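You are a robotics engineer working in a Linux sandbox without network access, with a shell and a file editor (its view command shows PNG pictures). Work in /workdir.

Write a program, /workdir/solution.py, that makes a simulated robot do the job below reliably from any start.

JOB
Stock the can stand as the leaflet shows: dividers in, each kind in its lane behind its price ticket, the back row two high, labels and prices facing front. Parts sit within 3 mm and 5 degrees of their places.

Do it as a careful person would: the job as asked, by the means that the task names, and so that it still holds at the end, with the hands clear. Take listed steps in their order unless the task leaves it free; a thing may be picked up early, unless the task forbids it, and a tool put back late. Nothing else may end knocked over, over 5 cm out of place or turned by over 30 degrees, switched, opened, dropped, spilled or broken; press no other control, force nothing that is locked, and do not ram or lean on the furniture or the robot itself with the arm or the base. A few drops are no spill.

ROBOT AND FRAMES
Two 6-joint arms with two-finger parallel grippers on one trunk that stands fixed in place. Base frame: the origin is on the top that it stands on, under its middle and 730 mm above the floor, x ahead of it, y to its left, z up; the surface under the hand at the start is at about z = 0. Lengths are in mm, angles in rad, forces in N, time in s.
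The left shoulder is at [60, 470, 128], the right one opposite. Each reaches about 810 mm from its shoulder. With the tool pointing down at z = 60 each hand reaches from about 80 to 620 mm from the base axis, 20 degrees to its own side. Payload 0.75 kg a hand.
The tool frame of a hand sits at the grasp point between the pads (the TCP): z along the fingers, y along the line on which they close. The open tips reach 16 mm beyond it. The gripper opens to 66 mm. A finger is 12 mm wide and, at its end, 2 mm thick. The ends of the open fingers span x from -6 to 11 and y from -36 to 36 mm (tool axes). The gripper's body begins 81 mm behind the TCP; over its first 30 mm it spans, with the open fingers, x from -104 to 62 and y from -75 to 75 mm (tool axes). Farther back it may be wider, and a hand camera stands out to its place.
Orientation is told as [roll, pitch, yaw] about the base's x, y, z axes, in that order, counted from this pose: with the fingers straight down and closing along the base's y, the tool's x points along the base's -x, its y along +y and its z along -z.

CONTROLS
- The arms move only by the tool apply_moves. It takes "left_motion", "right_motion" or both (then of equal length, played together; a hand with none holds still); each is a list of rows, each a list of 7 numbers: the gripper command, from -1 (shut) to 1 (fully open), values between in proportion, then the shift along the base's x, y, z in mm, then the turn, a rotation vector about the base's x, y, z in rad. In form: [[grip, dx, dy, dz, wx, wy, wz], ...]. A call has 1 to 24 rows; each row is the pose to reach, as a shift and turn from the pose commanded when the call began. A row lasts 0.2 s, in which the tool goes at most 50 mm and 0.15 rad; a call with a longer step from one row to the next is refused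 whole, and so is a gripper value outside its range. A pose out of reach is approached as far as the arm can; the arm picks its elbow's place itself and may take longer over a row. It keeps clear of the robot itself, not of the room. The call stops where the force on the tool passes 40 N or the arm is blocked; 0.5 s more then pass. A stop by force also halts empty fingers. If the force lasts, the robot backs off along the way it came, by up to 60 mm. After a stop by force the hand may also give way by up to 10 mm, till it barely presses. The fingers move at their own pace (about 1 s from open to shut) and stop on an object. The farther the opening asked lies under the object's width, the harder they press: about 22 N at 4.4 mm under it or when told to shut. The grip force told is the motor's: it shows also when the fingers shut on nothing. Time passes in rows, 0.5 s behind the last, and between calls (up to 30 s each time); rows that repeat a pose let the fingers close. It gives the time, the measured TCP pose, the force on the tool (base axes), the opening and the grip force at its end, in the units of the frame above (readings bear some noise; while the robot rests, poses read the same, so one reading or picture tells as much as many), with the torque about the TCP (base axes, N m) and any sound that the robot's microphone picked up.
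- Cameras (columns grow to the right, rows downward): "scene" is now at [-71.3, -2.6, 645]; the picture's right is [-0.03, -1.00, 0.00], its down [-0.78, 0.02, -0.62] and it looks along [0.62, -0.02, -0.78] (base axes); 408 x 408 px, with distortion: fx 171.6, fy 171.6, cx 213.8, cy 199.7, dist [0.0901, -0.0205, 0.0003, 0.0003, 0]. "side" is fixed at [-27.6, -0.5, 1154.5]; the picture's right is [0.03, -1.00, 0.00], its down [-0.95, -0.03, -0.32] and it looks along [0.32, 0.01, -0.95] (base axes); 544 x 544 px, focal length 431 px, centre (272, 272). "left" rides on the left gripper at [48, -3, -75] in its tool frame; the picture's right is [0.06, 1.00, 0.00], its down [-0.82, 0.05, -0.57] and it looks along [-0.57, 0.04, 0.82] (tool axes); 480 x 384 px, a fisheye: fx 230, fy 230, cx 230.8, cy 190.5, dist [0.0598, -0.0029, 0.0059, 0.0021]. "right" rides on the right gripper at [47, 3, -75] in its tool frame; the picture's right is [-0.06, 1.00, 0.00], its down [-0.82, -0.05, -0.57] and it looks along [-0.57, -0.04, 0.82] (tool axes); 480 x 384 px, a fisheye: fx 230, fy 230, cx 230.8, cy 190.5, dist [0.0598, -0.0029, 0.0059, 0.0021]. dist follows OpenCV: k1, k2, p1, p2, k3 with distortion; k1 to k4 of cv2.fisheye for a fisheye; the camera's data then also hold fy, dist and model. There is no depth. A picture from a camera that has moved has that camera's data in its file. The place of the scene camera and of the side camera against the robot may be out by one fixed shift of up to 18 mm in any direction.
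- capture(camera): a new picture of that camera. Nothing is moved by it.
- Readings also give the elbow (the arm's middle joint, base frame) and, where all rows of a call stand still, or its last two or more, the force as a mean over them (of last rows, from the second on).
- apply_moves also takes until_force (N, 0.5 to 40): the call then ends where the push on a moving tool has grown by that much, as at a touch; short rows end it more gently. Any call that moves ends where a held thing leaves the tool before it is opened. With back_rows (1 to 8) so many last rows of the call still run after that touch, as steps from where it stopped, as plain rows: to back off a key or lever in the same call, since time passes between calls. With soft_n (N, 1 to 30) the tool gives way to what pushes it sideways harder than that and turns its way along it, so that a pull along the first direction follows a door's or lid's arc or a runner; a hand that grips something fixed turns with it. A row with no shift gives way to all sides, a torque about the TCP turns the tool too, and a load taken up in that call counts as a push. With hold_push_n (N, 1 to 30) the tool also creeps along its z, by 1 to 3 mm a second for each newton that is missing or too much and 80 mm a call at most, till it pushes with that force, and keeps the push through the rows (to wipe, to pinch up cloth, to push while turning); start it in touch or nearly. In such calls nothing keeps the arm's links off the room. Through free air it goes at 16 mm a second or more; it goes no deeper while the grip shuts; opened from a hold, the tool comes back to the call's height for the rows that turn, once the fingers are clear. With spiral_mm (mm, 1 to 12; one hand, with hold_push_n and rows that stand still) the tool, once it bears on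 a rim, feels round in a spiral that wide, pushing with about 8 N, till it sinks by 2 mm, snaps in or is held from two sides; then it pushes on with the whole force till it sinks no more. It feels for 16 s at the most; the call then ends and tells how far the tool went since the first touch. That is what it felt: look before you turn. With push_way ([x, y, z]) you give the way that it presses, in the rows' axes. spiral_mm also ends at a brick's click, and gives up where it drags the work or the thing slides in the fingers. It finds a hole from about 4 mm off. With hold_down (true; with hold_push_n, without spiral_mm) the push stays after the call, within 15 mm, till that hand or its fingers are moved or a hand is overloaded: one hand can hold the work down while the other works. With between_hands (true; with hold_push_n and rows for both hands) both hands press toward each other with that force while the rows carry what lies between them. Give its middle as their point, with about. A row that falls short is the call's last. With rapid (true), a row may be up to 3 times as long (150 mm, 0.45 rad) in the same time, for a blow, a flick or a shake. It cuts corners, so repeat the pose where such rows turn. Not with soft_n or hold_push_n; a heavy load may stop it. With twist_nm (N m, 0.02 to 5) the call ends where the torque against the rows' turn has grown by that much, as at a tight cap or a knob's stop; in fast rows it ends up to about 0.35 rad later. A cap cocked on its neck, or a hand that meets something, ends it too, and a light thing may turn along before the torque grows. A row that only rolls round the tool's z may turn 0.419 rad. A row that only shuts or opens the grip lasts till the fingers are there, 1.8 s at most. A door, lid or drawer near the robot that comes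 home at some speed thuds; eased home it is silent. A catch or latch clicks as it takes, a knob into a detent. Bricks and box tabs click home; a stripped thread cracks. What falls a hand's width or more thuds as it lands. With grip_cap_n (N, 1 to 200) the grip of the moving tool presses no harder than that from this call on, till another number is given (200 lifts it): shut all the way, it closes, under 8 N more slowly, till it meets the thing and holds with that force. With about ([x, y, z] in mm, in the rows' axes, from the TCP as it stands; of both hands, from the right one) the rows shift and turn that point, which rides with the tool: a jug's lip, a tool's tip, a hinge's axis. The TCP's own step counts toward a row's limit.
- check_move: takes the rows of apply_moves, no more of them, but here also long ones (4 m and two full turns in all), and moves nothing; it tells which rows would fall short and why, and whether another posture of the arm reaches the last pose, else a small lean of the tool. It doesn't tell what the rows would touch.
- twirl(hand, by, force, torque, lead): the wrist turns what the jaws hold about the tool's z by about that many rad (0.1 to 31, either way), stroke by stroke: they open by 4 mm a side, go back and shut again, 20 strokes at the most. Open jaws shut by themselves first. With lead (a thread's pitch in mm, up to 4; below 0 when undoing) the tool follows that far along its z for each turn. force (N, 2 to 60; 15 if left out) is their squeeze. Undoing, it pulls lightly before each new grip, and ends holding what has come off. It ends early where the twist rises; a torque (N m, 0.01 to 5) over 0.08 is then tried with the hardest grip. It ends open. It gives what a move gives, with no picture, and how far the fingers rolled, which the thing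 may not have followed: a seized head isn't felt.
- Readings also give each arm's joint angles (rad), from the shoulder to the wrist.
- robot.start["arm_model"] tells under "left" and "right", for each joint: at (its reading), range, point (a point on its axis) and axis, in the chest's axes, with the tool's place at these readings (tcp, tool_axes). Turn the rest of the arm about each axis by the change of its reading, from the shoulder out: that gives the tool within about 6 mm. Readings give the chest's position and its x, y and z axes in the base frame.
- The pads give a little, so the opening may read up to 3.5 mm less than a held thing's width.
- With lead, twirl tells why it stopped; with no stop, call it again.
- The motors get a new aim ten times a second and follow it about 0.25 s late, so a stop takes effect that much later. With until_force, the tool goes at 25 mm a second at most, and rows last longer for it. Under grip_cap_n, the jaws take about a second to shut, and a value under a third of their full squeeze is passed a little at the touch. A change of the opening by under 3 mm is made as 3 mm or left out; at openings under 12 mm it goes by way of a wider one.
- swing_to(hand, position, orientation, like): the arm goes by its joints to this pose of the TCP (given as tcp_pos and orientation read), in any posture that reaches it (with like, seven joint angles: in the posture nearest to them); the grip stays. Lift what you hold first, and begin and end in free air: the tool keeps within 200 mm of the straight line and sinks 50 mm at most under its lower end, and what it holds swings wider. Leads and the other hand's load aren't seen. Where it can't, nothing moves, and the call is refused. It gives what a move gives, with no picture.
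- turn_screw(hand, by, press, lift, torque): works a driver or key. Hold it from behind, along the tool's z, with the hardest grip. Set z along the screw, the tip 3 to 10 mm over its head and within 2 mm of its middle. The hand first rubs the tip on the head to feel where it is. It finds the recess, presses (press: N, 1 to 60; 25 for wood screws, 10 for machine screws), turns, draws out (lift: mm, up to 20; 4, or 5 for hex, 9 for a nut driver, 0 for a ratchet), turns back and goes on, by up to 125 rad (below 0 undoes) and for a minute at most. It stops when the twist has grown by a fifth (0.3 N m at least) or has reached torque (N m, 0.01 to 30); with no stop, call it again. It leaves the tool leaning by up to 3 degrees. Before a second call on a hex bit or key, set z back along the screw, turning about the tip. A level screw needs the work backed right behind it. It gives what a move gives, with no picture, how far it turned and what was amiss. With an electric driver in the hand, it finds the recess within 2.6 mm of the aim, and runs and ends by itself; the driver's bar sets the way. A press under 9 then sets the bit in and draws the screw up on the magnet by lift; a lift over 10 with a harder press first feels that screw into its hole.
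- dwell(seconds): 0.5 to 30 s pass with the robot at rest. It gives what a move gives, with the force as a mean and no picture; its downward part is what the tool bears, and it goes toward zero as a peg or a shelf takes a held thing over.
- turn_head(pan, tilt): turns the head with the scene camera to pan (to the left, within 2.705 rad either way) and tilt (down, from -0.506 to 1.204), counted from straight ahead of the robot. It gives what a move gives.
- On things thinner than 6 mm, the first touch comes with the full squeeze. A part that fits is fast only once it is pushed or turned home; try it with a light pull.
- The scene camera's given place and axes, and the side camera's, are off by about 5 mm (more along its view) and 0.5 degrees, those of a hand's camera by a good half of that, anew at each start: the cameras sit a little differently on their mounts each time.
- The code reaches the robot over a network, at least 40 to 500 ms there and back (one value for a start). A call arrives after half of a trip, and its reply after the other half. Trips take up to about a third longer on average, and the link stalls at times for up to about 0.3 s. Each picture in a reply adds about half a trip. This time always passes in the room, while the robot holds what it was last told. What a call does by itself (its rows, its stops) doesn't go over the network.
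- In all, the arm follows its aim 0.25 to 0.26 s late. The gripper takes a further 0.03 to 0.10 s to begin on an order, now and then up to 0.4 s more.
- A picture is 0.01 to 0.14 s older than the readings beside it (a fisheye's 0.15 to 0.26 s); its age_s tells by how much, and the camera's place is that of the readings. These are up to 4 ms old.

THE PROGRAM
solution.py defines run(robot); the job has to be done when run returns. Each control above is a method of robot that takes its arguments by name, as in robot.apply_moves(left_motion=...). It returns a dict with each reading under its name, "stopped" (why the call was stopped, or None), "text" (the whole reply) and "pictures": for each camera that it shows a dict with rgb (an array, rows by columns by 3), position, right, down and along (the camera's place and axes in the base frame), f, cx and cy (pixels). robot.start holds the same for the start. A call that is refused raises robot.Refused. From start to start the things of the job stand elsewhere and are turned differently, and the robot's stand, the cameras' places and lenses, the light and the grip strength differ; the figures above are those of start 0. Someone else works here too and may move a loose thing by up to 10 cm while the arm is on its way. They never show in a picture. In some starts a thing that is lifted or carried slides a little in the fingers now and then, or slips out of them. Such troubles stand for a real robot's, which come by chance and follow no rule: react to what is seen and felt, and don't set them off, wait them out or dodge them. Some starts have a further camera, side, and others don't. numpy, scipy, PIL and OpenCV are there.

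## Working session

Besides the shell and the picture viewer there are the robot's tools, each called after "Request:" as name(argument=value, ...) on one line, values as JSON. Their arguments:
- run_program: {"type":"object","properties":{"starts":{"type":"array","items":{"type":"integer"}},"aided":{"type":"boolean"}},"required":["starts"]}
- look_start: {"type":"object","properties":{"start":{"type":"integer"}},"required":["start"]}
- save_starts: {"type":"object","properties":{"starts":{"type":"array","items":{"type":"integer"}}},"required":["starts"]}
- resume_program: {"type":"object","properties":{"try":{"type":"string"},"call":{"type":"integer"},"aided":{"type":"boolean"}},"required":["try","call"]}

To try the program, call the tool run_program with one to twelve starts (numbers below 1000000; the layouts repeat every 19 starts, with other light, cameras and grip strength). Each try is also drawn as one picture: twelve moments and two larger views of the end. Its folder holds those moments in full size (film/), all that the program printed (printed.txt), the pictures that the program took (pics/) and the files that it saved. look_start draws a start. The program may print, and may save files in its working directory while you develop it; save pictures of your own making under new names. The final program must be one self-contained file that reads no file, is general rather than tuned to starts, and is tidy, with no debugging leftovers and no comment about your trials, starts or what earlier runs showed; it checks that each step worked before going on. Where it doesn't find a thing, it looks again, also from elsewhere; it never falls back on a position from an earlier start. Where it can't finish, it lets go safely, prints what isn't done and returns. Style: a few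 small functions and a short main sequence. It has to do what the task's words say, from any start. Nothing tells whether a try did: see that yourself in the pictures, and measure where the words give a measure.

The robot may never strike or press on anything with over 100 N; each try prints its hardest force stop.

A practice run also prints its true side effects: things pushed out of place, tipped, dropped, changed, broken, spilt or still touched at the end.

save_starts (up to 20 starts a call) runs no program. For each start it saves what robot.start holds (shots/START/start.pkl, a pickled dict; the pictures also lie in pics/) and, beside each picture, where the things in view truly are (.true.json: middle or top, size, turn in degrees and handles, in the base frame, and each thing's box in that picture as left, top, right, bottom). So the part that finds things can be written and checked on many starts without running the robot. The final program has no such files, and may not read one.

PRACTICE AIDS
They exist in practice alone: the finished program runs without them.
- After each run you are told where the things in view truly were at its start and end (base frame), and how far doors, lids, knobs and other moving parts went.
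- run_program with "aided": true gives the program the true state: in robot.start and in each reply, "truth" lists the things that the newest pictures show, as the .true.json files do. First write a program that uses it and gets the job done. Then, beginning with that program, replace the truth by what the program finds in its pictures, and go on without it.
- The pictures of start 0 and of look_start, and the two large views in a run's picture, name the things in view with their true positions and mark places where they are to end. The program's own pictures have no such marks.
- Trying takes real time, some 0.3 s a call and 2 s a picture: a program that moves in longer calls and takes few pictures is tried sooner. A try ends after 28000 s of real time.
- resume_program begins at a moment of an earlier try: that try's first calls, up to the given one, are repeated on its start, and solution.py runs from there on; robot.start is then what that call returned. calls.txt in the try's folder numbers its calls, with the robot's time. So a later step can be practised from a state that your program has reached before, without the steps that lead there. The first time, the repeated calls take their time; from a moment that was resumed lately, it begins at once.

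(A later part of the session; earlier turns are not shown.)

```bash
cd /workdir && cat src/70_skills.py
```

```text
# ---------------------------------------------------------------- looking at parts

LOOKOUTS = (170, 120), (80, 120), (50, 220), (130, 220), (220, 220), (310, 230), (370, 390), (280, 400), (190, 400), (110, 390)


def survey(scene, height):
    """Looks over the table with both hands and notes all parts but those that are known to be in the stand."""
    views = []
    for arm in scene.arms:
        arm.set_grip(OPEN)
        for ahead, y in LOOKOUTS:
            travel(scene, arm, hand_pose((arm.shoulder[0] + ahead, arm.side * y, height), 0, 0))
            views.append(scene.look(arm))
    hints = [(part.shape, part.colour, part.pose) for part in scene.parts] + layout()
    scene.parts = [part for part in scene.resting() if in_stand(part.pose)]
    for view in views:
        view.around = [thing for thing in view.around if thing[0] is STAND or thing[0] in scene.parts]
    wanted = collections.Counter((shape, colour) for shape, colour, _ in layout())
    wanted.subtract((part.shape, part.colour) for part in scene.parts)
    for part in find_parts(views, wanted, hints):
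        scene.parts.append(part)
        if toppled(part.pose):
            part.pose = max(part.pose, part.pose @ END_OVER_END, key=functools.partial(right_way_up, views, part))
        elif part.shape is CAN:
            part.pose = part.pose @ flat(0, 0, 0, label_turn(views, part, part.pose, expected=False))


def leeway(part, shift):
    """How a resting part may lie off its noted pose; a slot of the stand leaves it only its own plane."""
    if toppled(part.pose):
        return doubt((1.5, shift, shift), (3, 1.5, 0.05), pose(part.shape.middle))
    if part.shape is CAN and stacked(part.pose):
        return doubt((min(shift, 2.0), min(shift, 2.0), 1.2), (2, 2, 0.05), pose((0, 0, 30)))
    if part.shape is CAN:
        return doubt((shift, shift, 0.3 if in_stand(part.pose) else 1.0), (0.1, 0.1, 0.05))
    if in_stand(part.pose):
        return doubt((0.4, 0.8, 3), (5, 0.7, 0.4)) if part.shape is TICKET else doubt((0.8, 0.4, 3), (0.4, 1.5, 0.2))
    turn = min(shift, 6.0)
    return doubt((shift, shift, 0.6), (1.2, 0.6, turn) if part.shape is DIVIDER else (0.8, 1.5, turn))


def sight(scene, view, part, shift):
    """Corrects a resting part's pose from a picture, or finds that the part is missing."""
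    fit = relocate(view, part.shape, part.pose, leeway(part, shift), leeway(part, 9.0), part)
    hits, count = tint_counts(view, part.shape, part.colour, fit.pose, part)
    if fit.amount < 10 or fit.support < (0.36 if hits + 3 > 0.4 * count else 0.58):
        part.missing = True
        raise Trouble(f"the {part} is not where it was")
    part.pose = fit.pose


def glimpse(view, part, shift):
    """Corrects the pose of a part that is mostly hidden, if enough of it shows."""
    fit = locate(view, part.shape, part.pose, leeway(part, shift), part)
    if fit.amount > 12 and fit.support > 0.55:
        part.pose = fit.pose


def inspect(scene, arm, part, grasp):
    """Looks at a part from just before its grasp, and notes where it is and which way it faces."""
    back, aside, up = HANDLING[part.shape].peek
    tips = part.pose @ grasp
    level = flat(*tips[:3, 3], heading_of(tips))
    point = carry(level, (-back, aside * np.sign(carry(inv(level), arm.shoulder)[1]), up))
    upright = hand_pose(point, heading_of(tips), 12 * DEG)
    if part.shape is TICKET:
        heading = yaw_of(part.pose) + np.sign(carry(inv(part.pose), arm.shoulder)[1]) * -40 * DEG
        upright = hand_pose(carry(flat(*tips[:3, 3], heading), (-35, 0, 55)), heading, 15 * DEG)
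    arm.set_grip(OPEN)
    travel(scene, arm, upright if part.shape is not CAN and strain(arm, upright) < 5 else moved(tips, point - tips[:3, 3]))
    view = scene.look(arm)
    sight(scene, view, part, 4.0)
    if part.shape is CAN:
        part.pose = part.pose @ flat(0, 0, 0, label_turn([view], part, part.pose))


def squared(shape, hold):
    """A part's pose in the hand, made to lie evenly between the pads."""
    across = hold[1, :3] * (1, 1, 0) if shape is CAN else hold[1, :3].round()
    hold = pose(turn=np.cross(hold[:3, :3] @ across, (0, 1, 0))) @ hold
    hold[1, 3] = 0
    return hold


def check_hold(scene, arm):
    """Looks at the part in the hand and notes how it sits in the fingers."""
    part = arm.held
    view = scene.look(arm)
    if abs(arm.opening - HANDLING[part.shape].width + 1) > (5 if part.shape is CAN else 1.9):
        arm.lose()
    arm.hold = squared(part.shape, arm.hold)
    fit_hold(view, arm, *((0.2, 0.37) if part.shape is DIVIDER else (1.8, 0.48)))
    return view


def fit_hold(view, arm, slide, good):
    """Notes where a picture shows the held part, which can slide and turn only along the pads."""
    aside, roll = (0.8, 0.3) if arm.held.shape is CAN else (0.2, 0.1)
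    near, wide = (doubt((far, aside, far), (roll, min(1.5 * far, 8), roll), inv(arm.hold)) for far in (slide, 9.0))
    fit = relocate(view, arm.held.shape.lifted, arm.tips @ arm.hold, near, wide, arm.held, good)
    if fit.support > 0.35:
        arm.hold = inv(arm.tips) @ fit.pose


def watch(scene, arm):
    """Has the other hand see how the part sits lengthwise, which the holding hand's own camera cannot."""
    helper = scene.other(arm)
    if helper.parked:
        helper.set_grip(OPEN)
        route(scene, helper, hand_pose((50, arm.tips[1, 3] + helper.side * 205, 160), -helper.side * 80 * DEG, 25 * DEG))
    fit_hold(scene.look(helper), arm, 3.0, 0.6)


# ---------------------------------------------------------------- taking and putting

DIVIDER_APPROACH = -7, 0, 112
DAB_AIM = 0.1, 0.2, 0


def take(scene, arm, part, grasp):
    """Grips a part and lifts it out of whatever it stands in."""
    upright, above = not toppled(part.pose), top_of(part) - (part.pose @ grasp)[2, 3] + 12
    travel(scene, arm, raised(part.pose @ grasp, above))
    sight(scene, scene.look(arm), part, 1.5 if upright else 5.0)
    tips = part.pose @ grasp
    if upright:
        tips[:3, :3] = (flat(0, 0, 0, yaw_of(part.pose)) @ grasp)[:3, :3]
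    arm.set_grip(handling_of(part).opening)
    arm.settle(raised(tips, above), 2.0)
    arm.glide(tips, pace=12.0)
    arm.settle(tips, 1.2)
    arm.set_grip(SHUT)
    arm.held, arm.hold = part, inv(arm.tips) @ part.pose
    arm.glide(raised(arm.tips, clear_height(scene, part, part.pose, 25) + 8), pace=12.0)
    view = check_hold(scene, arm)
    if part.shape is CAN and upright:
        turn = label_turn([view], part, arm.tips @ arm.hold)
        arm.hold = arm.hold @ flat(0, 0, 0, turn)
        if abs(turn) > 10 * DEG:
            raise Trouble(f"the {part} sits in the hand the wrong way round")


def top_of(part):
    return carry(part.pose, part.shape.shell)[:, 2].max()


def clear_height(scene, part, T, least=0):
    """How far above T a part is clear of the things around it."""
    return next(h for h in range(least, 400, 3) if scene.clearance(carry(raised(T, h), part.shape.shell), part) > 5.5)


def line_up(scene, arm, goal, within):
    """Brings the part in the hand to just above a pose, by sight."""
    arm.glide(raised(goal, 7) @ inv(arm.hold), pace=12.0)
    check_hold(scene, arm)
    arm.settle(raised(goal, 6.5), within, arm.hold)


def height_over(arm, T):
    return (arm.tips @ arm.hold - T)[2, 3]


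def press(arm, *goals):
    """Moves the part in the hand through poses, as far as it goes."""
    arm.glide(*[goal @ inv(arm.hold) for goal in goals], pace=6.0, free=False)


def to_and_fro(way, reaches):
    return [np.outer(np.interp(range(1, 23), (0, 6, 17, 22), (0, reach, -reach, 0)), way) for reach in reaches]


def work_down(arm, goal, sways, depth=4.0):
    """Shifts the part in the hand over a pose and sways it down to that height; tells whether it got there."""
    shift = (goal - arm.tips @ arm.hold)[:2, 3]
    for sway in sways:
        arm.feel(shift, sway * (1 if sway[0] @ shift >= 0 else -1), depth)
        shift = np.zeros(2)
        if height_over(arm, goal) < 0:
            return True
    return False


def enter_slot(scene, arm, rim, across):
    """Lowers the part onto the mouth of its slot and feels to both sides; tells whether it sank in."""
    line_up(scene, arm, rim, 1.0)
    arm.dip(max(2.5, height_over(arm, rim) - 1.5))
    return work_down(arm, raised(rim, -3.2), to_and_fro(across, (1.5, 1.5, 2.2, 3.0, 3.5)))


def seat_ticket(scene, arm, target):
    """Enters the slot with the nearer corner first, and works the ticket down along the slot's nearer end."""
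    near = np.sign(arm.shoulder[1])
    corner = pose((0, 25 * near, 0))
    tipped = target @ corner @ pose(turn=(-7 * DEG * near, 0, 0)) @ inv(corner)
    if enter_slot(scene, arm, moved(tipped, (0, -3 * near, LIP_TOP - target[2, 3])), (1, 0)):
        work_down(arm, moved(target, (0, 2 * near, 6)), to_and_fro((0, 1), (1.0, 1.0, 1.5, 2.0, 2.5)))
    return height_over(arm, target) < 7


def seat_divider(scene, arm, target):
    """Enters the gap in the middle rail clear of the back wall, slides to that wall, and goes down along it."""
    watch(scene, arm)
    arm.settle(moved(target, DIVIDER_APPROACH), 2.0, arm.hold)
    if enter_slot(scene, arm, moved(target, (-7, 0, RAIL_TOP - target[2, 3])), (0, 1)):
        for x, z in (-6, 38), (2, 33), (1, -4):
            press(arm, moved(target, (x, 0, z)))
    return height_over(arm, target) < 7


def set_down(scene, arm, target):
    """Stands the part on a level floor."""
    over = raised(target, clear_height(scene, arm.held, target))
    arm.glide(over @ inv(arm.hold), pace=12.0)
    arm.settle(over, 1.5, arm.hold)
    line_up(scene, arm, target, 0.9)
    for _ in range(2):
        if height_over(arm, target) > 1.2:
            arm.dip(height_over(arm, target) + 2, free=False)
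    return height_over(arm, target) < 3


def nest(scene, arm, target):
    """Dabs the can onto the one below until its foot drops into that one's rim, a closer fit than the arm can aim for."""
    lower = min(scene.resting(), key=lambda part: np.linalg.norm((part.pose - raised(target, -CAN_HEIGHT))[:3, 3]))
    for dab in range(12):
        arm.glide(flat(*lower.pose[:2, 3], target[2, 3] + CAN_FOOT + 8) @ inv(arm.hold), pace=12.0)
        glimpse(check_hold(scene, arm), lower, 1.0)
        if apart(lower.pose, target) > 2.2:
            lower.placed = False
            raise Upset(f"the lower {lower} has shifted")
        rim = flat(*lower.pose[:2, 3], target[2, 3] + CAN_FOOT)
        search = np.clip(0.2 * dab - 0.2, 0, 1.1) * np.array([np.cos(2.4 * dab), np.sin(2.4 * dab), 0])
        arm.settle(moved(rim, carry(flat(0, 0, 7.5, heading_of(arm.tips)), search + DAB_AIM)), 0.7, arm.hold, height=5.0)
        arm.dip(height_over(arm, rim) + 5, free=False)
        if height_over(arm, rim) < -0.8:
            check_hold(scene, arm)
            if height_over(arm, rim) < -1.5:
                return True
        arm.dip(-12, free=False)
        arm.glide(raised(rim, 24) @ inv(arm.hold), pace=12.0)
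    return False


def put(scene, arm, target):
    """Carries the part in the hand to a target, sets it down or into its slot, and lets go."""
    part = arm.held
    seat = nest if stacked(target) else {TICKET: seat_ticket, DIVIDER: seat_divider}.get(part.shape, set_down)
    seat = seat if in_stand(target) else set_down
    over = moved(target, DIVIDER_APPROACH) if seat is seat_divider else raised(target, clear_height(scene, part, target) + 16)
    for _ in range(5):
        try:
            route(scene, arm, over @ inv(arm.hold))
            check_hold(scene, arm)
            if seat(scene, arm, target):
                return let_go(arm, target)
        except Upset:
            raise
        except Trouble as trouble:
            if not arm.held:
                raise
            print(trouble)
        lift_clear(scene, arm)
    raise Trouble(f"the {part} does not go into its place")


def lift_clear(scene, arm):
    arm.glide(raised(arm.tips, clear_height(scene, arm.held, arm.tips @ arm.hold, 15)), pace=12.0)


def let_go(arm, target):
    """Opens the fingers and draws them up and off the part."""
    part, arm.held = arm.held, None
    opening, loose = handling_of(part).opening, part.shape is CAN or not in_stand(target)
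    part.pose = moved(target, loose * gap(target, arm.tips @ arm.hold) * (1, 1, 0, 0, 0, 1))
    arm.set_grip(opening)
    arm.glide(raised(arm.tips, top_of(part) + 14 - arm.tips[2, 3]), pace=12.0)


def stand_up(scene, part):
    """Stands a fallen can on the table; if its top end cannot be got at, it is first laid down there."""
    for _ in range(3):
        _, arm, grasp, target = plan(scene, [part], table_places(scene, part, range(0, 360, 30)))
        take(scene, arm, part, grasp)
        put(scene, arm, target)
        if not toppled(target):
            return
    raise Trouble(f"the {part} still lies on its side")
```

```bash
cd /workdir && cat src/30_vision.py src/35_finding.py src/37_labels.py; cut -c1-140 src/36_inks.py | head -12; cat dev/tail.py dev/m2.py
```

```text
# ---------------------------------------------------------------- fitting shapes to pictures

class View:
    """A picture, its lens, its camera's pose, and the things known to stand in the way."""

    def __init__(self, picture, white=1.0):
        self.rgb = picture["rgb"]
        self.pose = frame(picture["position"], [picture["right"], picture["down"], picture["along"]])
        self.fisheye = picture.get("model") == "fisheye"
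        self.dist = np.concatenate([picture.get("dist", []), np.zeros(4)])
        self.focal = np.array([picture["f"], picture.get("fy", picture["f"])])
        self.centre = np.array([picture["cx"], picture["cy"]]) - 0.5
        smooth = cv2.GaussianBlur(np.float32(self.rgb / white), (0, 0), 0.7)
        self.hsv = cv2.split(cv2.cvtColor(smooth / 255, cv2.COLOR_RGB2HSV))
        log = np.log(smooth + 40)
        red, green, blue = log.transpose(2, 0, 1)
        self.tones = np.dstack([log.mean(2), 0.7 * (red - green), 0.7 * (blue - (red + green) / 2)])
        self.in_hand, self.around, self.edge_maps = [], [], {}

    def pixels(self, T, points):
        """Where points of the frame T show."""
        local = (inv(self.pose) @ T).astype(np.float32)
        x, y, z = local[:3, :3] @ np.float32(points).reshape(-1, 3).T + local[:3, 3:]
        off, k = np.sqrt(x * x + y * y) + 1e-6, self.dist.tolist()
        t = np.arctan2(off, z) if self.fisheye else np.minimum(off / np.maximum(z, 1e-3), 1.9)
        tt = t * t
        bent = t / off * (1 + tt * (k[0] + tt * (k[1] + self.fisheye * tt * (k[2] + tt * k[3]))))
        return (np.stack([x * bent, y * bent], -1) * self.focal + self.centre).reshape(*np.shape(points)[:-1], 2)

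    def inside(self, uv):
        framed = np.all((uv > 4) & (uv < np.array(self.rgb.shape[1::-1]) - 5), -1)
        return framed & (np.linalg.norm(uv - self.centre, axis=-1) < (250 if self.fisheye else 999))

    def eye(self, T):
        return (inv(T) @ self.pose)[:3, 3]

    def shows(self, T, points, but=None):
        """Which points of the frame T are in the picture and not hidden by anything known."""
        seen = self.inside(self.pixels(T, points))
        blocks = self.around + [(key, shape, self.pose @ P, grow) for key, shape, P, grow in self.in_hand]
        for key, shape, P, grow in blocks:
            if key is not but:
                seen[seen] = ~shape.hides(self.eye(P), carry(inv(P) @ T, points[seen]), grow)
        return seen

    def edge_map(self, blur):
        """Strength of the edges across each of eight directions, less its local level."""
        if blur not in self.edge_maps:
            gx, gy = (cv2.Sobel(self.tones, cv2.CV_32F, i, 1 - i, scale=1 / 8) for i in (1, 0))
            maps = []
            for c, s in [(float(np.cos(a)), float(np.sin(a))) for a in np.arange(8) * np.pi / 8]:
                across, along = ((gx * c + gy * s) ** 2).sum(2), ((gy * c - gx * s) ** 2).sum(2)
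                strength = np.maximum(across - 2 * along, 0) / (across + 0.03 ** 2)
                maps.append(cv2.GaussianBlur(strength, (0, 0), blur) - cv2.GaussianBlur(strength, (0, 0), 3 * blur + 1))
            self.edge_maps[blur] = np.array(maps)
        return self.edge_maps[blur]


def sample(image, uv):
    uv = uv.astype(np.float32)
    return cv2.remap(image, uv[..., 0], uv[..., 1], cv2.INTER_LINEAR, borderMode=cv2.BORDER_REPLICATE)


def outline(view, shape, T, but):
    """The shape's visible edge samples: points, pixels, unit normals, darker side, weight."""
    samples = shape.edges(view.eye(T))
    points, along, dark = samples[view.shows(T, samples[:, 0], but)].transpose(1, 0, 2)
    uv = view.pixels(T, points)
    tangent = (view.pixels(T, points + 0.1 * along) - uv) * 10
    length = np.linalg.norm(tangent, axis=1) + 1e-9
    normal = tangent[:, ::-1] * (-1, 1) / length[:, None]
    darker = np.sign(((view.pixels(T, points + dark) - uv) * normal).sum(1).round(3))
    return points, uv, normal, darker, np.minimum(length / 4, 1)


def edge_peaks(view, uv, normal, darker, reach, vivid):
    """Offsets, strengths and darker sides of the picture's edges along each normal."""
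    steps = np.arange(-reach - 2, reach + 3.0)
    line = uv[:, None] + steps[:, None] * normal[:, None]
    profile = sum(sample(view.tones, line + k * normal[:, None, ::-1] * (1, -1)) for k in (-1.5, 0, 1.5)) / 3
    slope = (profile[:, 2:] - profile[:, :-2]) / 2
    depth = np.hypot(profile[..., 1], profile[..., 2]) if vivid else -profile[..., 0]
    signed = np.maximum(darker[:, None] * (depth[:, 2:] - depth[:, :-2]) / 2, 0)
    rise = np.where(darker[:, None] == 0, np.linalg.norm(slope, axis=2), signed)
    a, b, c = rise[:, :-2], rise[:, 1:-1], rise[:, 2:]
    peak = (b > a) & (b >= c)
    offset = steps[2:-2] + peak * 0.5 * (a - c) / np.minimum(a - 2 * b + c, -1e-9)
    return offset, peak * b ** 2 / (b ** 2 + 0.03 ** 2), -np.tanh(slope[:, 1:-1, 0] / 0.15)


class Fit:
    """A shape's pose in a picture, the share of its outline found there, and how firmly that fixes it."""

    def __init__(self, T, support=0.0, amount=0.0, firmness=np.zeros((6, 6))):
        self.pose, self.support, self.amount, self.firmness = T, support, amount, firmness


def refine(view, shape, start, prior, spread, but, reaches):
    """Draws the shape's outline onto the nearest edges of the picture, weighed against the prior pose.

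    Bright things look a little larger than they are; that glow is fitted as a seventh unknown.
    """
    T, pull = start, block_diag(np.linalg.inv(spread), 1 / 0.4 ** 2)
    for reach in reaches:
        points, uv, normal, darker, weight = outline(view, shape, T, but)
        if len(points) < 8:
            return Fit(start)
        offset, strength, glow = edge_peaks(view, uv, normal, darker, reach, shape.vivid)
        flow = np.stack([((view.pixels(T @ pose(e[:3], e[3:]), points) - uv) * normal).sum(1) / e.sum()
                         for e in np.diag([0.2] * 3 + [0.002] * 3)], 1)
        away, step = np.append(six(inv(prior) @ T), -0.15), np.append(np.zeros(6), 0.15)
        for width in np.geomspace(reach / 2, max(reach / 6, 0.6), 6):
            match = strength * np.exp(-0.5 * ((offset - glow * step[6] - (flow @ step[:6])[:, None]) / width) ** 2)
            found = match.sum(1) + 1e-9
            trust = weight * found / (found + 0.15) / (2 * width) ** 2
            rows = np.column_stack([flow, (match * glow).sum(1) / found])
            normals = rows.T @ (rows * trust[:, None])
            step = np.linalg.solve(normals + pull, rows.T @ (trust * (match * offset).sum(1) / found) - pull @ away)
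        T = T @ pose(step[:3], step[3:6])
    firmness = normals[:6, :6] - np.outer(normals[6, :6], normals[6, :6]) / (normals + pull)[6, 6]
    return Fit(T, np.minimum(found, 1) @ weight / weight.sum(), weight.sum(), firmness)


def edge_scores(view, shape, T, steps, but, blur):
    """How well the shape's outline meets edges after each of many small steps (shift, turn) from T."""
    points, _, normal, _, weight = outline(view, shape, T, but)
    if weight.sum() < 4:
        return np.zeros(len(steps))
    some = np.searchsorted(np.cumsum(weight), np.linspace(0.01, 0.99, min(90, len(points))) * weight.sum())
    way = np.round(np.arctan2(normal[some, 1], normal[some, 0]) * 8 / np.pi).astype(int) % 8
    turns = Rotation.from_rotvec(steps[:, 3:]).as_matrix()
    uv = view.pixels(T, points[some] @ turns.transpose(0, 2, 1) + steps[:, None, :3])
    u, v = np.clip(uv.round().astype(int), 0, np.array(view.rgb.shape[1::-1]) - 1).transpose(2, 0, 1)
    return view.edge_map(blur)[way, v, u].mean(1)


def locate(view, shape, prior, spread, but=None, draws=0):
    """The best fit of a shape near a prior pose; with draws, that many poses of the spread are tried first."""
    starts = [prior]
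    if draws:
        steps = np.random.default_rng(0).multivariate_normal(np.zeros(6), spread, draws)
        best = np.argsort(-edge_scores(view, shape, prior, steps, but, 2.0 if view.fisheye else 1.0))[:6]
        starts += [prior @ pose(step[:3], step[3:]) for step in steps[best]]
    reaches = (8, 4, 3) if view.fisheye else (3, 2)
    fits = [refine(view, shape, start, prior, spread, but, reaches) for start in starts]
    return max(fits, key=lambda fit: fit.support - 0.002 * oddness(prior, fit.pose, spread))


def relocate(view, shape, prior, spread, wide, but, good=0.55):
    """Fits a shape near its prior pose; where that is not good, also much farther from it."""
    fit = locate(view, shape, prior, spread, but, draws=600)
    if fit.support < good:
        far = locate(view, shape, prior, wide, but, draws=6000)
        if far.support > max(0.42, fit.support + 0.1):
            return far
    return fit


def oddness(prior, T, spread):
    away = six(inv(prior) @ T)
    return away @ np.linalg.solve(spread, away)



# ---------------------------------------------------------------- finding the parts

HUES = {"red": (-14, 15, 0.38), "yellow": (38, 60, 0.5), "green": (60, 145, 0.28), "blue": (203, 248, 0.25)}
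ACROSS_CELL = np.arange(-9, 10, 3)

# How parts rest (the pose over the origin, and the turns to try): in trays and racks, or after a fall.
STANDING = {CAN: [(flat(0, 0, 4), [0.0])]} | dict.fromkeys((DIVIDER, TICKET), [(flat(0, 0, 7), np.arange(-45, 46, 15) * DEG)])
FALLEN = {CAN: [(raised(ON_ITS_SIDE, z), np.arange(0, 180, 15) * DEG) for z in (2, 20)]}


def tinted(view, colour):
    """Which pixels of the picture have this colour."""
    hue, saturation, value = view.hsv
    if colour == "white":
        return (saturation < 0.2) & (value > 0.2)
    low, high, least = HUES[colour]
    return ((hue - low) % 360 < high - low) & (saturation > least) & (value > 0.07)


def tint_counts(view, shape, colour, T, but=None):
    """At how many of its visible points a thing at T shows this colour, and how many are visible."""
    points = shape.skin(view.eye(T))
    u, v = view.pixels(T, points[view.shows(T, points, but)]).round().astype(int).T
    return np.array([tinted(view, colour)[v, u].sum(), len(u)])


def coloured_cells(views, shape, colour, rest):
    """The cells of the table over which the pictures agree in showing this colour."""
    hearts = np.mgrid[-260:380:6, -640:560:6, 0:1].reshape(3, -1).T + (0, 0, carry(rest, shape.heart)[2])
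    hearts, yes, no = hearts[BOUNDS.distance(hearts) > 15], 0, 0
    for view in views:
        off = cv2.distanceTransform(np.uint8(~tinted(view, colour)), cv2.DIST_L2, 3)
        distance = np.linalg.norm(hearts - view.pose[:3, 3], axis=1)
        seen = view.shows(np.eye(4), hearts) & (distance < 480)
        near = sample(off, view.pixels(np.eye(4), hearts)[None])[0] * distance / view.focal[0] < shape.girth
        yes, no = yes + (seen & near), no + (seen & ~near)
    return np.unique((hearts[(yes >= 2) & (3 * no <= yes), :2] / 20).round(), axis=0) * 20


def rough_poses(views, shape, colour, rest, yaws):
    """Poses, best first, at which a thing that rests like this meets the edges of the pictures."""
    turns = [0.0] if len(yaws) == 1 else np.arange(-6, 7, 3) * DEG
    steps = np.array([(x, y, 0, 0, 0, w) for x in ACROSS_CELL for y in ACROSS_CELL for w in turns])
    found = []
    for cell, yaw in itertools.product(coloured_cells(views, shape, colour, rest), yaws):
        T = flat(*cell, 0, yaw) @ pose(-carry(rest, shape.heart) * (1, 1, 0)) @ rest
        own = (steps.reshape(-1, 3) @ T[:3, :3]).reshape(-1, 6)
        scores = np.mean([edge_scores(view, shape, T, own, None, 2.0) for view in nearest(views, T, 3)], 0)
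        found.append((scores.max(), moved(T, steps[scores.argmax()])))
    return [T for score, T in sorted(found, key=lambda one: -one[0]) if score > 0.015]


def nearest(views, T, count):
    """The pictures taken nearest to a place from the robot's side of it."""
    return sorted(views, key=lambda view: np.linalg.norm(view.pose[:2, 3] + (110, 0) - T[:2, 3]))[:count]


def judge(views, shape, colour, T, but=None):
    """Fits a thing near T in the pictures: its pose, and how well outline and colour bear it out."""
    upright = pose(turn=six(inv(T))[3:])
    spread = doubt((2.5, 2.5, 1.0), (0.5, 0.5, 0.1 if shape is CAN else 2.5), upright)
    if toppled(T):
        spread = doubt(4.0, (4.0, 4.0, 0.05), pose(shape.middle))
    fits = [locate(view, shape, T, spread, but, draws=200 * (shape is TICKET)) for view in views]
    firmness = sum(fit.firmness for fit in fits) + np.linalg.inv(spread)
    step = np.linalg.solve(firmness, sum(fit.firmness @ six(inv(T) @ fit.pose) for fit in fits))
    T = T @ pose(step[:3], step[3:])
    fits = [locate(view, shape, T, spread / 9, but) for view in views]
    support = sum(fit.support * fit.amount for fit in fits) / (sum(fit.amount for fit in fits) + 10)
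    hits, count = sum(tint_counts(view, shape, colour, T, but) for view in views)
    return support * min(1.0, hits / (count + 5) / 0.45), T


class Part:
    def __init__(self, shape, colour, T):
        self.shape, self.colour, self.pose = shape, colour, T
        self.placed = self.missing = False

    def __str__(self):
        return f"{self.colour} {self.shape.name}"


def overlaps(views, shape, T):
    """Whether a thing at T would lie within something that the pictures are known to show."""
    points = carry(T, shape.shell * 0.8 + 0.2 * np.array(shape.heart))
    return any(other.distance(carry(inv(P), points)).min() < (0 if other is STAND else 5) for _, other, P, _ in views[0].around)


def find_parts(views, wanted, hints):
    """Up to so many parts of each shape and colour; the surest come first and hide what is behind them."""
    parts, wanted = [], dict(wanted)
    for least, rests in (0.5, STANDING), (0.5, FALLEN), (0.42, {}), (0.36, {}):
        hints = hints + [(shape, colour, T) for (shape, colour), count in wanted.items() if count
                         for rest, yaws in rests.get(shape, [])
                         for T in spaced(rough_poses(views, shape, colour, rest, yaws), 8 + 5 * count)]
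        hints = [hint for hint in hints if wanted[hint[:2]] and not overlaps(views, hint[0], hint[2])]
        judged = [(*judge(nearest(views, T, 4), shape, colour, T), shape, colour) for shape, colour, T in hints]
        for score, T, shape, colour in sorted(judged, key=lambda one: -one[0]):
            if score > least and wanted[shape, colour] and not overlaps(views, shape, T):
                parts.append(Part(shape, colour, T))
                parts[-1].score = score
                wanted[shape, colour] -= 1
                for view in views:
                    view.around = view.around + [(parts[-1], shape, T, 1.0)]
    return parts


def spaced(poses, count):
    """The first poses of a list that lie apart from each other."""
    kept = []
    for T in poses:
        if len(kept) < count and all(np.linalg.norm(T[:3, 3] - U[:3, 3]) > 9 for U in kept):
            kept.append(T)
    return kept
BANDS = (68, 77), (46, 55), (22, 34)
BLANK_BAND = 60, 64
NEARBY = np.exp(-0.5 * (wrap(TURNS[:, None] - TURNS) / (20 * DEG)) ** 2)


def label_bands(view, T, but):
    """Brightness and paleness against the blank label, and their weights, by band and by degree around a can."""
    outward = -np.stack([np.cos(TURNS), np.sin(TURNS), 0 * TURNS], 1)
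    levels, weights = [], []
    for low, high in BANDS + (BLANK_BAND,):
        points = outward * LABEL_RADIUS + np.linspace(low, high, 9)[:, None, None] * (0, 0, 1)
        sight = view.eye(T) - points[4]
        distance = np.linalg.norm(sight, axis=1)
        facing = np.maximum((sight * outward).sum(1) / distance - 0.2, 0)
        seen = view.shows(T, points[[0, -1]].reshape(-1, 3), but).reshape(2, -1).all(0)
        tones = sample(view.tones, view.pixels(T, points))
        levels.append([tones[..., 0].mean(0), np.hypot(tones[..., 1], tones[..., 2]).mean(0)])
        weights.append(seen * facing * (150 / distance) ** 2)
    bright, vivid = np.transpose(levels, (1, 0, 2))
    levels = np.vstack([bright[:-1] - bright[-1], 1 - vivid[:-1] / (vivid[-1] + 0.05)])
    return levels, np.vstack(weights[:-1] * 2) * (weights[-1] > 0)


def label_match(views, part, T):
    """How well the pictures match the label of a can at T, for each turn about its axis."""
    ink = np.array([np.interp(TURNS, TURNS[::3], list(map(int, row)), period=2 * np.pi) for row in LABELS[part.colour]])
    turned = np.array([np.roll(ink, shift, 1) for shift in range(-180, 180)])
    both, seen, known = np.zeros(360), 0.25, 1e-6
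    for view in views:
        level, weight = label_bands(view, T, part)
        if weight.any():
            level, model = (x - np.tensordot(x * weight, NEARBY, 1) / (weight @ NEARBY + 1e-9) for x in (level, turned))
            both, seen = both + (weight * level * model).sum((1, 2)), seen + (weight * (level ** 2 + 0.0004)).sum()
            known = known + (weight * (model ** 2 + 0.05)).sum((1, 2))
    return both / np.sqrt(seen * known)


def label_turn(views, part, T, expected=True):
    """By how much a can is turned beyond the pose T; it takes more to overrule a pose that is 'expected'."""
    match = label_match(views, part, T) + (0.2 * (np.abs(TURNS) < 10 * DEG) if expected else 0.07 * np.cos(TURNS))
    label_turn.match = match.max()
    return TURNS[match.argmax()] if match.max() > 0.56 or not expected else 0.0


def right_way_up(views, part, T):
    """How strongly the pictures say that a can's top is the end that T takes for it, where its blank band is."""
    ring, busy = np.array([CAN.ring(TURNS, z)[:, 0] for z in (62, 64, 66)]), []
    for view in nearest(views, T, 5):
        sight = view.eye(T) - ring[1]
        seen = (sight * ring[1])[:, :2].sum(1) > 0.35 * LABEL_RADIUS * np.linalg.norm(sight, axis=1)
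        seen &= view.shows(T, ring[1], part)
        tones = sample(view.tones, view.pixels(T, ring))
        busy += list(np.linalg.norm(tones - np.roll(tones, 20, 1), axis=2).mean(0)[seen & np.roll(seen, 20)])
    return 2 * label_match(views, part, T).max() - np.log(np.mean(busy + [0.1]))


# ---------------------------------------------------------------- reading which way a can's label faces

# Each label once around the can in steps of 3 degrees, its front in the middle:
# the brightness of its three bands (brand, name, picture), then their paleness.
LABELS = {
    "red": (
        "222222222221112222222222222222222222222222224655445555556556565555555456745542222222222222222222222222222222222222222222",
        "222222222235555566777632222222222222222222354455455555555544553455555455454465322322222222233433333333333332222222211111",
        "222222222236666666666632222222222222222222322333333332222222233333333333333333222332233322234676544333333333233332211110",
        "222222222223333333333223322222222222222222224555455555445445455555455455544432222222222222222222222221111111122222222222",

# ================= dev logging
import pickle, time, sys, os
np.set_printoptions(precision=1, suppress=True, linewidth=170)
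LOG = dict(views=[], moves=[]); LF = open('dev.txt', 'w'); CLOCK = [0, 0]
def log(*a): print(f'[{CLOCK[1]} {CLOCK[0]:.0f}s]', *a, file=LF, flush=True)
def d6(v): return np.r_[v[:3], np.degrees(v[3:])]
class Spy:
    def __init__(s, r): s.r = r; s.start = r.start; s.Refused = r.Refused; s.truth = r.start.get('truth')
    def __getattr__(s, n):
        def f(**k):
            r = getattr(s.r, n)(**k); CLOCK[1] += 1; CLOCK[0] = r.get('clock', CLOCK[0]); s.truth = r.get('truth', s.truth)
            if n == 'capture':
                p = r['pictures'][k['camera']]; LOG['views'].append(dict(pic={a: b for a, b in p.items() if a != 'rgb'}, cam=k['camera'], truth=r.get('truth'), call=CLOCK[1], fits=[]))
            else:
                s.last = r
                if r.get('stopped') or any(w in r['text'] for w in ('sound', 'short', 'heard', 'left the')): log('TEXT', [l for l in r['text'].split('\n') if not l.startswith(('left_', 'right_', 'chest', 'head', 'clock')) and 'allow a turn' not in l])
            return r
        return f
_look, _locate, _command, _capture = Scene.look, locate, Arm.command, Scene.capture
def shape_name(s): return {id(STAND): 'STAND', id(CAN): 'CAN', id(DIVIDER): 'DIVIDER', id(TICKET): 'TICKET'}.get(id(s), 'FINGERS')
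def capture(self, camera):
    v = _capture(self, camera); v.rec = LOG['views'][-1]; v.rec['pose'] = v.pose
    v.rec['around'] = [(shape_name(s), P, g, getattr(k, 'colour', None)) for k, s, P, g in v.around]
    return v
def look(self, arm, *a, **k):
    before = arm.tips; v = _look(self, arm, *a, **k)
    v.rec.update(pose=v.pose, mount=arm.mount, opening=arm.opening, state=self.state.copy(), q=arm.q, held=arm.held and (shape_name(arm.held.shape), arm.hold, arm.held.colour))
    log('look', arm.name, 'sure' if v.sure else 'UNSURE', 'sup %.2f amt %.0f' % (v.fit.support, v.fit.amount), 'bias', d6(six(arm.bias)), 'jump', d6(gap(before, arm.tips)))
    return v
def locate(view, shape, prior, spread, *a, **k):
    f = _locate(view, shape, prior, spread, *a, **k)
    if hasattr(view, 'rec'): view.rec['fits'].append(dict(shape=shape_name(shape), cam=view.pose, prior=prior, spread=spread, pose=f.pose, support=f.support, amount=f.amount))
    return f
def command(self, aims, *a, **k):
    q0, lag0 = self.q, self.aim - self.q
    try: _command(self, aims, *a, **k)
    finally: LOG['moves'].append(dict(arm=self.name, q0=q0, lag0=lag0, aims=aims, q=self.q, held=self.held is not None, call=CLOCK[1], opening=self.opening, force=self.robot.last[self.name + '_contact_force']))
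_glide = Arm.glide
def glide(self, *goals, **k):
    _glide(self, *goals, **k); log('  glide', self.name, goals[-1][:3, 3], 'miss', d6(gap(goals[-1], self.tips)), 'op %.1f' % self.opening, 'F', self.robot.last[self.name + '_contact_force'])
Scene.look, Scene.capture, Arm.command, Arm.glide = look, capture, command, glide
def dev(main):
    def run(robot):
        LOG['start'] = {k: v for k, v in robot.start.items() if k != 'pictures'}; t = time.time()
        try: main(Spy(robot))
        finally: pickle.dump(LOG, open('dev.pkl', 'wb')); log('real %.0f s, cpu %.0f' % (time.time() - t, time.process_time()))
    return run
def truth_near(scene, part):
    base = flat(*scene.state[:2], 0, scene.state[2]); c = carry(part.pose, (0, 0, {CAN: 44, DIVIDER: 45, TICKET: 20}[part.shape]))
    ts = [(np.linalg.norm(carry(base, t['centre']) - c), i, t) for i, t in enumerate(scene.robot.truth or [])]
    if not ts or min(ts)[0] > 30: return ''
    t = min(ts)[2]; return 'TRUE %s yaw %d tilt %d z %s' % (np.array(t['centre']), t['yaw'] + 90, t['tilt'], t['foot_top_z'][0])
def wrapped(name, after=None, before=None):
    f = globals()[name]
    def g(*a, **k):
        if before: before(*a, **k)
        r = f(*a, **k)
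        if after: after(r, *a, **k)
        return r
    globals()[name] = g
SC = []
wrapped('plan', after=lambda r, sc, *a: log('PLAN', r[0], r[1].name, 'head %.0f tilt %.0f' % (heading_of(r[2]) / DEG, np.arccos(-r[2][2, 2]) / DEG), 'from', d6(six(r[0].pose))[[0, 1, 2, 5]], 'to', d6(six(r[3]))[[0, 1, 2, 5]]))
_relocate = relocate
def relocate(view, *a):
    f = _relocate(view, *a); fs = view.rec['fits']
    if fs[-1]['pose'] is not f.pose: fs[-2:] = fs[-1], fs[-2]
    elif len(fs) > 1 and fs[-2]['prior'] is fs[-1]['prior']: log(' WIDE fit wins over %.2f' % fs[-2]['support'])
    return f
_sight0 = sight
def sight(sc, view, part, *a):
    ok = False
    try: _sight0(sc, view, part, *a); ok = True
    finally: _sight(ok, view, part)
def _sight(r, view, part, *a):
    f = view.rec['fits'][-1]; log(' sight', part, r, 'sup %.2f amt %.0f' % (f['support'], f['amount']), 'tint', tint_counts(view, part.shape, part.colour, f['pose'], part), 'pose', d6(six(f['pose'])), 'step', d6(gap(f['prior'], f['pose'])), truth_near(SC[0], part))
def _hold(r, sc, arm):
    f = LOG['views'][-1]['fits'][-1]
    log(' hold', 'sup %.2f amt %.0f op %.1f' % (f['support'], f['amount'], arm.opening), 'step', d6(gap(inv(arm.tips) @ f['prior'], inv(arm.tips) @ f['pose'])), 'pose', d6(six(arm.tips @ arm.hold)), truth_near(sc, Part(arm.held.shape, '', arm.tips @ arm.hold)))
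wrapped('check_hold', after=_hold); wrapped('watch', after=_hold, before=lambda *a: log('WATCH'))
wrapped('label_turn', after=lambda r, *a, **k: log(' label %.0f match %.2f' % (r / DEG, label_turn.match)))
wrapped('survey', after=lambda r, sc, *a: [log(' found', p, '%.2f' % p.score, d6(six(p.pose))[[0, 1, 2, 5]], 'LYING' * int(toppled(p.pose))) for p in sc.parts if not p.placed])
for n in 'take', 'put', 'let_go': wrapped(n, before=lambda *a, n=n: log(n.upper()))
def spy_move(name):
    f = getattr(Arm, name)
    def g(self, *a, **k):
        P = self.hold if self.held else np.eye(4); b = self.tips @ P; f(self, *a, **k)
        log('  ' + name, np.round(np.r_[a[0], np.abs(a[1]).max(), a[2]] if name == 'feel' else a[0], 1), 'did', d6(gap(b, self.tips @ P)), 'at', d6(six(self.tips @ P))[:6 if self.held else 3], 'Fz', self.robot.last[self.name + '_contact_force'][2])
    setattr(Arm, name, g)
for n in 'nudge', 'dip', 'feel': spy_move(n)
wrapped('enter_slot', after=lambda r, sc, arm, *a: log('ENTER', arm.held, r))
wrapped('work_down', after=lambda r, arm, *a: log('WORK', r))
_print = print
def print(*a, **k):
    if not k: log('PRINT', *a)
    if k: _print(*a, **k)
_run = run
_Scene_init = Scene.__init__
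def _init(self, robot): _Scene_init(self, robot); SC.append(self)
Scene.__init__ = _init
wrapped('fill', before=lambda sc, shape, colour, place: log('=====', colour, shape.name, place[:3, 3]))
wrapped('nest', after=lambda r, sc, arm, t: log('NEST', arm.held, r, d6(gap(t, arm.tips @ arm.hold))))
wrapped('review', before=lambda *a: log('REVIEW')); wrapped('withdraw', before=lambda *a: log('WITHDRAW'))
wrapped('glimpse', after=lambda r, view, part, s: _sight('glimpse', view, part))
def main(robot):
    try: _run(robot)
    finally: LOG['state'] = SC[0].state; LOG['parts'] = [(p.shape.name, p.colour, p.pose, p.placed) for p in SC[0].parts]
run = dev(main)
```

```bash
cd /workdir && cat t83.py && python3 t83.py 2>&1 | tail -60; cat lg; cat dev/m4.py
```

```text
from load import *
import types,re
for run in sorted(glob.glob('runs/028_*')):
    L=pickle.load(open(run+'/dev.pkl','rb')); s=int(run.split('start')[1])%19; txt=open(run+'/dev.txt').read()
    bad={int(c) for c in re.findall(r"\[(\d+) \d+s\] TEXT.*meet the robot's body",txt)}
    st=dict(L['start'],pictures=pickle.load(open('shots/0/start.pkl','rb'))['pictures'])
    A={n:Arm(types.SimpleNamespace(start=st),n,np.zeros(27),slice(3,15)) for n in('left','right')}; last=None
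    for m in L['moves']:
        T=A[m['arm']].chain(m['q'])[0]@FINGERTIPS; w=carry(T,(0,0,-215)); d=np.hypot(*w[:2])
        if (m['call'] in bad or d<135):
            key=(m['call'] in bad,tuple((w/25).round()))
            if key!=last: print(run[-2:],m['call'],m['arm'][0],'BAD' if m['call'] in bad else 'ok ','wrist',w.round(),'d %.0f'%d,'tips',T[:3,3].round(),'q',m['q'])
            last=key
28 701 l ok  wrist [118. -52. 306.] d 129 tips [179.  73. 142.] q [ 1.5  0.6  1.  -0.4  2.1 -0.7]
28 745 l ok  wrist [119. -56. 228.] d 132 tips [179.  73.  67.] q [ 1.5  0.7  1.1 -0.4  1.9 -0.6]
28 748 l ok  wrist [119. -54. 182.] d 131 tips [180.  72.  19.] q [ 1.5  0.8  1.2 -0.4  1.8 -0.5]
28 750 l ok  wrist [119. -55. 218.] d 131 tips [180.  71.  54.] q [ 1.5  0.7  1.2 -0.4  1.9 -0.6]
32 84 l ok  wrist [ 75. -58. 318.] d 95 tips [119. -83. 109.] q [ 1.5  0.7  0.9 -0.2  1.4  1.1]
32 173 r ok  wrist [ 25. -72. 215.] d 77 tips [ 178. -102.   67.] q [ 1.7  0.3  1.9 -0.8  1.3 -0.9]
32 175 r ok  wrist [ 26. -73. 204.] d 78 tips [ 178. -101.   54.] q [ 1.7  0.4  1.9 -0.8  1.3 -0.8]
32 180 r ok  wrist [ 27. -72. 262.] d 77 tips [ 180. -104.  114.] q [ 1.7  0.3  1.8 -0.8  1.4 -1. ]
32 181 r ok  wrist [ 27. -72. 263.] d 77 tips [ 180. -104.  115.] q [ 1.7  0.3  1.8 -0.8  1.4 -1. ]
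32 182 r ok  wrist [ 26. -72. 329.] d 77 tips [ 179. -106.  182.] q [ 1.7  0.2  1.7 -0.8  1.6 -1.1]
32 278 l ok  wrist [ 69.  99. 317.] d 121 tips [115.  79. 107.] q [ 1.5  0.1  1.8 -0.2  1.1  1.2]
32 280 l ok  wrist [122.  25. 327.] d 124 tips [117.  27. 112.] q [1.4 0.3 1.4 0.  1.4 1.9]
32 285 r ok  wrist [107.  78. 329.] d 132 tips [119.  75. 114.] q [ 1.5  0.8  0.7 -0.1  1.7  1.9]
32 287 r ok  wrist [111.  28. 330.] d 114 tips [122.  24. 116.] q [ 1.5  0.5  1.1 -0.1  1.5  1. ]
32 305 l ok  wrist [-26. 117. 206.] d 120 tips [106. 147.  39.] q [ 1.8  0.3  2.  -0.6  1.3 -0.8]
32 310 l ok  wrist [-26. 113. 183.] d 116 tips [107. 148.  18.] q [ 1.8  0.3  2.  -0.6  1.2 -0.8]
32 312 l ok  wrist [-27. 112. 231.] d 116 tips [106. 146.  65.] q [ 1.8  0.2  2.  -0.6  1.4 -0.9]
32 314 l ok  wrist [-27. 113. 301.] d 116 tips [106. 146. 135.] q [ 1.8  0.1  1.9 -0.6  1.5 -1. ]
32 359 l ok  wrist [-28. 115. 226.] d 118 tips [105. 146.  60.] q [ 1.8  0.2  2.  -0.6  1.3 -0.8]
32 362 l ok  wrist [-29. 114. 181.] d 118 tips [106. 146.  17.] q [ 1.8  0.3  2.  -0.7  1.2 -0.7]
32 364 l ok  wrist [-30. 114. 219.] d 118 tips [105. 144.  54.] q [ 1.8  0.3  2.  -0.6  1.3 -0.8]
32 366 l ok  wrist [-30. 113. 288.] d 117 tips [105. 143. 123.] q [ 1.8  0.1  1.9 -0.6  1.5 -0.9]
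32 412 l ok  wrist [-10.  98. 229.] d 99 tips [118. 133.  60.] q [ 1.8  0.3  1.9 -0.6  1.3 -0.9]
32 416 l ok  wrist [-13. 103. 183.] d 104 tips [121. 137.  18.] q [ 1.8  0.4  2.  -0.7  1.2 -0.8]
32 418 l ok  wrist [-13. 103. 219.] d 104 tips [119. 137.  53.] q [ 1.8  0.3  2.  -0.6  1.3 -0.8]
32 421 l ok  wrist [ 32.  67. 291.] d 74 tips [126.  98. 100.] q [ 1.6  0.2  1.7 -0.4  1.4 -1. ]
32 424 l BAD wrist [ 32.  67. 275.] d 74 tips [133.  99.  88.] q [ 1.6  0.3  1.8 -0.5  1.4 -1. ]
32 428 l ok  wrist [ 42.  61. 275.] d 74 tips [145.  93.  88.] q [ 1.6  0.3  1.7 -0.5  1.4 -1. ]
32 433 l ok  wrist [130.   9. 278.] d 131 tips [169.   4.  67.] q [ 1.4  0.4  1.4 -0.2  1.2 -1. ]
32 435 l BAD wrist [ 70.   4. 241.] d 70 tips [169.  49.  56.] q [ 1.6  0.5  1.5 -0.5  1.4 -0.9]
32 437 l ok  wrist [ 83.   4. 242.] d 83 tips [168.  42.  49.] q [ 1.5  0.5  1.5 -0.4  1.3 -0.9]
32 442 l ok  wrist [103.  85. 118.] d 134 tips [277. 211. 104.] q [ 1.5  0.5  2.  -1.1  1.8 -0.9]
32 443 l ok  wrist [102.  84. 158.] d 132 tips [276. 209. 140.] q [ 1.5  0.4  1.9 -1.1  1.9 -1. ]
32 444 l ok  wrist [ -9. 100. 209.] d 100 tips [123. 134.  43.] q [ 1.8  0.3  2.  -0.6  1.3 -0.8]
32 451 l ok  wrist [ -8. 100. 230.] d 100 tips [124. 138.  65.] q [ 1.8  0.3  1.9 -0.6  1.4 -0.9]
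32 497 l ok  wrist [-14. 100. 226.] d 101 tips [118. 135.  60.] q [ 1.8  0.3  1.9 -0.6  1.3 -0.8]
32 501 l ok  wrist [-15. 102. 181.] d 103 tips [120. 137.  17.] q [ 1.8  0.4  2.  -0.7  1.2 -0.8]
32 503 l ok  wrist [-15. 103. 218.] d 104 tips [118. 137.  53.] q [ 1.8  0.3  2.  -0.6  1.3 -0.8]
32 506 l ok  wrist [ 28.  69. 288.] d 74 tips [125. 100.  98.] q [ 1.7  0.2  1.7 -0.5  1.4 -1. ]
32 509 l BAD wrist [ 32.  67. 271.] d 74 tips [132.  99.  83.] q [ 1.6  0.3  1.8 -0.5  1.3 -1. ]
32 513 l ok  wrist [ 43.  63. 271.] d 76 tips [145.  94.  85.] q [ 1.6  0.3  1.7 -0.5  1.3 -0.9]
32 515 l ok  wrist [ 45.  62. 273.] d 77 tips [148.  92.  86.] q [ 1.6  0.3  1.7 -0.5  1.3 -0.9]
32 516 l BAD wrist [ -8. 265. 125.] d 265 tips [194. 319. 170.] q [ 1.9  0.2  2.6 -1.1  1.9 -0.8]
32 520 l ok  wrist [ 38. 124. 143.] d 130 tips [202. 214.  37.] q [ 1.6  0.4  2.1 -0.8  1.4 -0.8]
32 521 l ok  wrist [ 39. 124. 183.] d 130 tips [202. 214.  76.] q [ 1.6  0.3  2.1 -0.8  1.5 -0.8]
32 577 r ok  wrist [ 96.   5. 316.] d 96 tips [147. -57. 116.] q [ 1.5  0.4  1.3 -0.3  1.7  2.5]
32 579 r ok  wrist [126. -44. 307.] d 133 tips [ 178. -107.  108.] q [ 1.4  0.3  1.6 -0.3  1.5  2.5]
32 582 r ok  wrist [126. -44. 268.] d 134 tips [ 177. -107.   68.] q [ 1.4  0.3  1.7 -0.3  1.4  2.5]
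32 585 r ok  wrist [126. -45. 303.] d 134 tips [ 178. -106.  103.] q [ 1.4  0.3  1.6 -0.3  1.5  2.5]
32 629 l ok  wrist [ 74. -60. 318.] d 95 tips [118. -85. 109.] q [ 1.5  0.7  0.9 -0.2  1.4  1.1]
32 717 r ok  wrist [ 89.  16. 218.] d 90 tips [ 178. -109.   68.] q [ 1.5  0.6  1.4 -0.5  1.8 -0.5]
32 719 r ok  wrist [ 91.  15. 206.] d 92 tips [ 178. -106.   51.] q [ 1.5  0.6  1.4 -0.5  1.7 -0.5]
32 725 r ok  wrist [ 92.  16. 266.] d 94 tips [ 179. -108.  113.] q [ 1.5  0.5  1.4 -0.5  1.9 -0.6]
32 727 r ok  wrist [ 92.  15. 331.] d 94 tips [ 178. -110.  179.] q [ 1.5  0.5  1.2 -0.5  2.  -0.7]
32 822 l ok  wrist [ 69.  99. 317.] d 121 tips [115.  79. 108.] q [ 1.5  0.1  1.8 -0.2  1.1  1.2]
32 824 l ok  wrist [121.  25. 328.] d 124 tips [116.  26. 113.] q [1.4 0.3 1.5 0.  1.4 1.9]
32 829 r ok  wrist [108.  76. 327.] d 132 tips [120.  74. 112.] q [ 1.5  0.7  0.8 -0.1  1.6  1.9]
32 831 r ok  wrist [112.  28. 331.] d 115 tips [124.  25. 117.] q [ 1.5  0.5  1.1 -0.1  1.5  1. ]
32 918 l ok  wrist [ 34. 130. 199.] d 134 tips [175.  52.  57.] q [ 1.7  0.2  2.1 -1.2  0.8 -1.1]
32 920 l ok  wrist [ 35. 130. 184.] d 135 tips [178.  54.  43.] q [ 1.6  0.3  2.1 -1.3  0.8 -1. ]
#!/bin/bash
# lg run from to [exclude regex] [width]
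awk -F'[][ ]' -v a=$2 -v b=$3 '$2>=a && $2<=b' runs/$1/dev.txt | grep -Ev "${4:-look}" | sed -E 's/ +/ /g; s/\[ /[/g; s/ [0-9]+s\]/]/' | cut -c1-${5:-150}
_Scene_init = Scene.__init__
def _init(self, robot): _Scene_init(self, robot); SC.append(self)
Scene.__init__ = _init
wrapped('fill', before=lambda sc, shape, colour, place: log('=====', colour, shape.name, place[:3, 3]))
wrapped('stand_up', before=lambda sc, p: log('STANDUP', p, carry(p.pose, CAN.middle), p.pose[:3, 2] * 100), after=lambda r, sc, p: log('STOOD', p, truth_near(sc, p)))
wrapped('withdraw', before=lambda *a: log('WITHDRAW'))
_handling_of = handling_of; LAYING = []
def handling_of(part): return FALLEN_CAN if part in LAYING else _handling_of(part)
def orbit(scene, part):
    for arm in scene.arms:
        arm.set_grip(OPEN); d = part.pose[:3, 3] - arm.shoulder; ahead = np.arctan2(d[1], d[0])
        for h in (-140, -100, -50, 0, 50, 100, 140):
            h = ahead + h * DEG
            for tilt in 15, 0:
                T = hand_pose(carry(flat(*part.pose[:2, 3], 0, h), (-60, 0, 112)), h, tilt * DEG)
                if strain(arm, T) < 8 and scene.clearance(carry(T, hand_points(OPEN))) > 10:
                    travel(scene, arm, T); sight(scene, scene.look(arm), part, 3.0); break
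def lay(scene, part, rng):
    LAYING.append(part)
    try:
        for _ in range(400):
            T = flat(rng.uniform(-150, 150), rng.uniform(-290, 290), 0, rng.uniform(-np.pi, np.pi)) @ ON_ITS_SIDE
            P = carry(T, CAN.shell)
            if STAND.distance(P).min() < 7 or in_stand(T @ pose(CAN.middle)) or any(p.shape.distance(carry(inv(p.pose), P)).min() < 45 for p in scene.resting() if p is not part): continue
            c = [(grasp_costs(scene, a, part, part.pose) + grasp_costs(scene, a, part, T), a) for a in scene.arms]
            c, arm = min(c, key=lambda x: x[0].min())
            if c.min() < 7: break
        else: raise Trouble('no place to lay')
        log('LAY', part, arm.name, carry(T, CAN.middle), T[:3, 2] * 100, 'cost %.1f' % c.min())
        take(scene, arm, part, FALLEN_CAN.grasps[c.argmin()][0]); put(scene, arm, T)
    finally: LAYING.clear()
def recover(scene):
    for n in range(5):
        try:
            withdraw(scene); survey(scene, (200, 170, 220, 150)[n % 4])
            fallen = [p for p in scene.resting() if toppled(p.pose)]
            if not fallen: return
            stand_up(scene, fallen[0])
        except Trouble as t: print(t)
def main(robot):
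    scene = Scene(robot); rng = np.random.default_rng(int(robot.start['right_tcp_pos'][0] * 10))
    find_stand(scene)
    for arm in scene.arms: calibrate_arm(scene, arm)
    survey(scene, 200)
    listed = [t for v in LOG['views'] for t in v['truth'] or []]
    for shape, colour, place in layout()[7:11]:
        try:
            base = flat(*scene.state[:2], 0, scene.state[2])
            parts = [p for p in scene.resting() if p.shape is CAN and p.colour == colour and any(np.linalg.norm(carry(base, t['centre']) - carry(p.pose, CAN.middle)) < 25 for t in listed)]
            part, arm, grasp, target = plan(scene, parts, stopovers(scene, parts[0]))
            inspect(scene, arm, part, grasp); take(scene, arm, part, grasp); put(scene, arm, target)
            orbit(scene, part); lay(scene, part, rng)
        except Trouble as t: print(t)
        recover(scene)
        for _ in range(2):
            here = [p for p in scene.resting() if p.shape is CAN and abs(p.pose[1, 3]) < 150 and not in_stand(p.pose) and not toppled(p.pose) and p.colour == colour]
            if not here: break
            others = [p for p in scene.parts if p.shape is CAN and p.colour == colour and p is not here[0]]
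            for p in others: p.placed = True
            try: fill(scene, shape, colour, place); log('FILLED', truth_near(scene, here[0]))
            except Trouble as t: print(t); recover(scene)
            for p in others: p.placed = False
    finish(scene)
run = dev(main)
```

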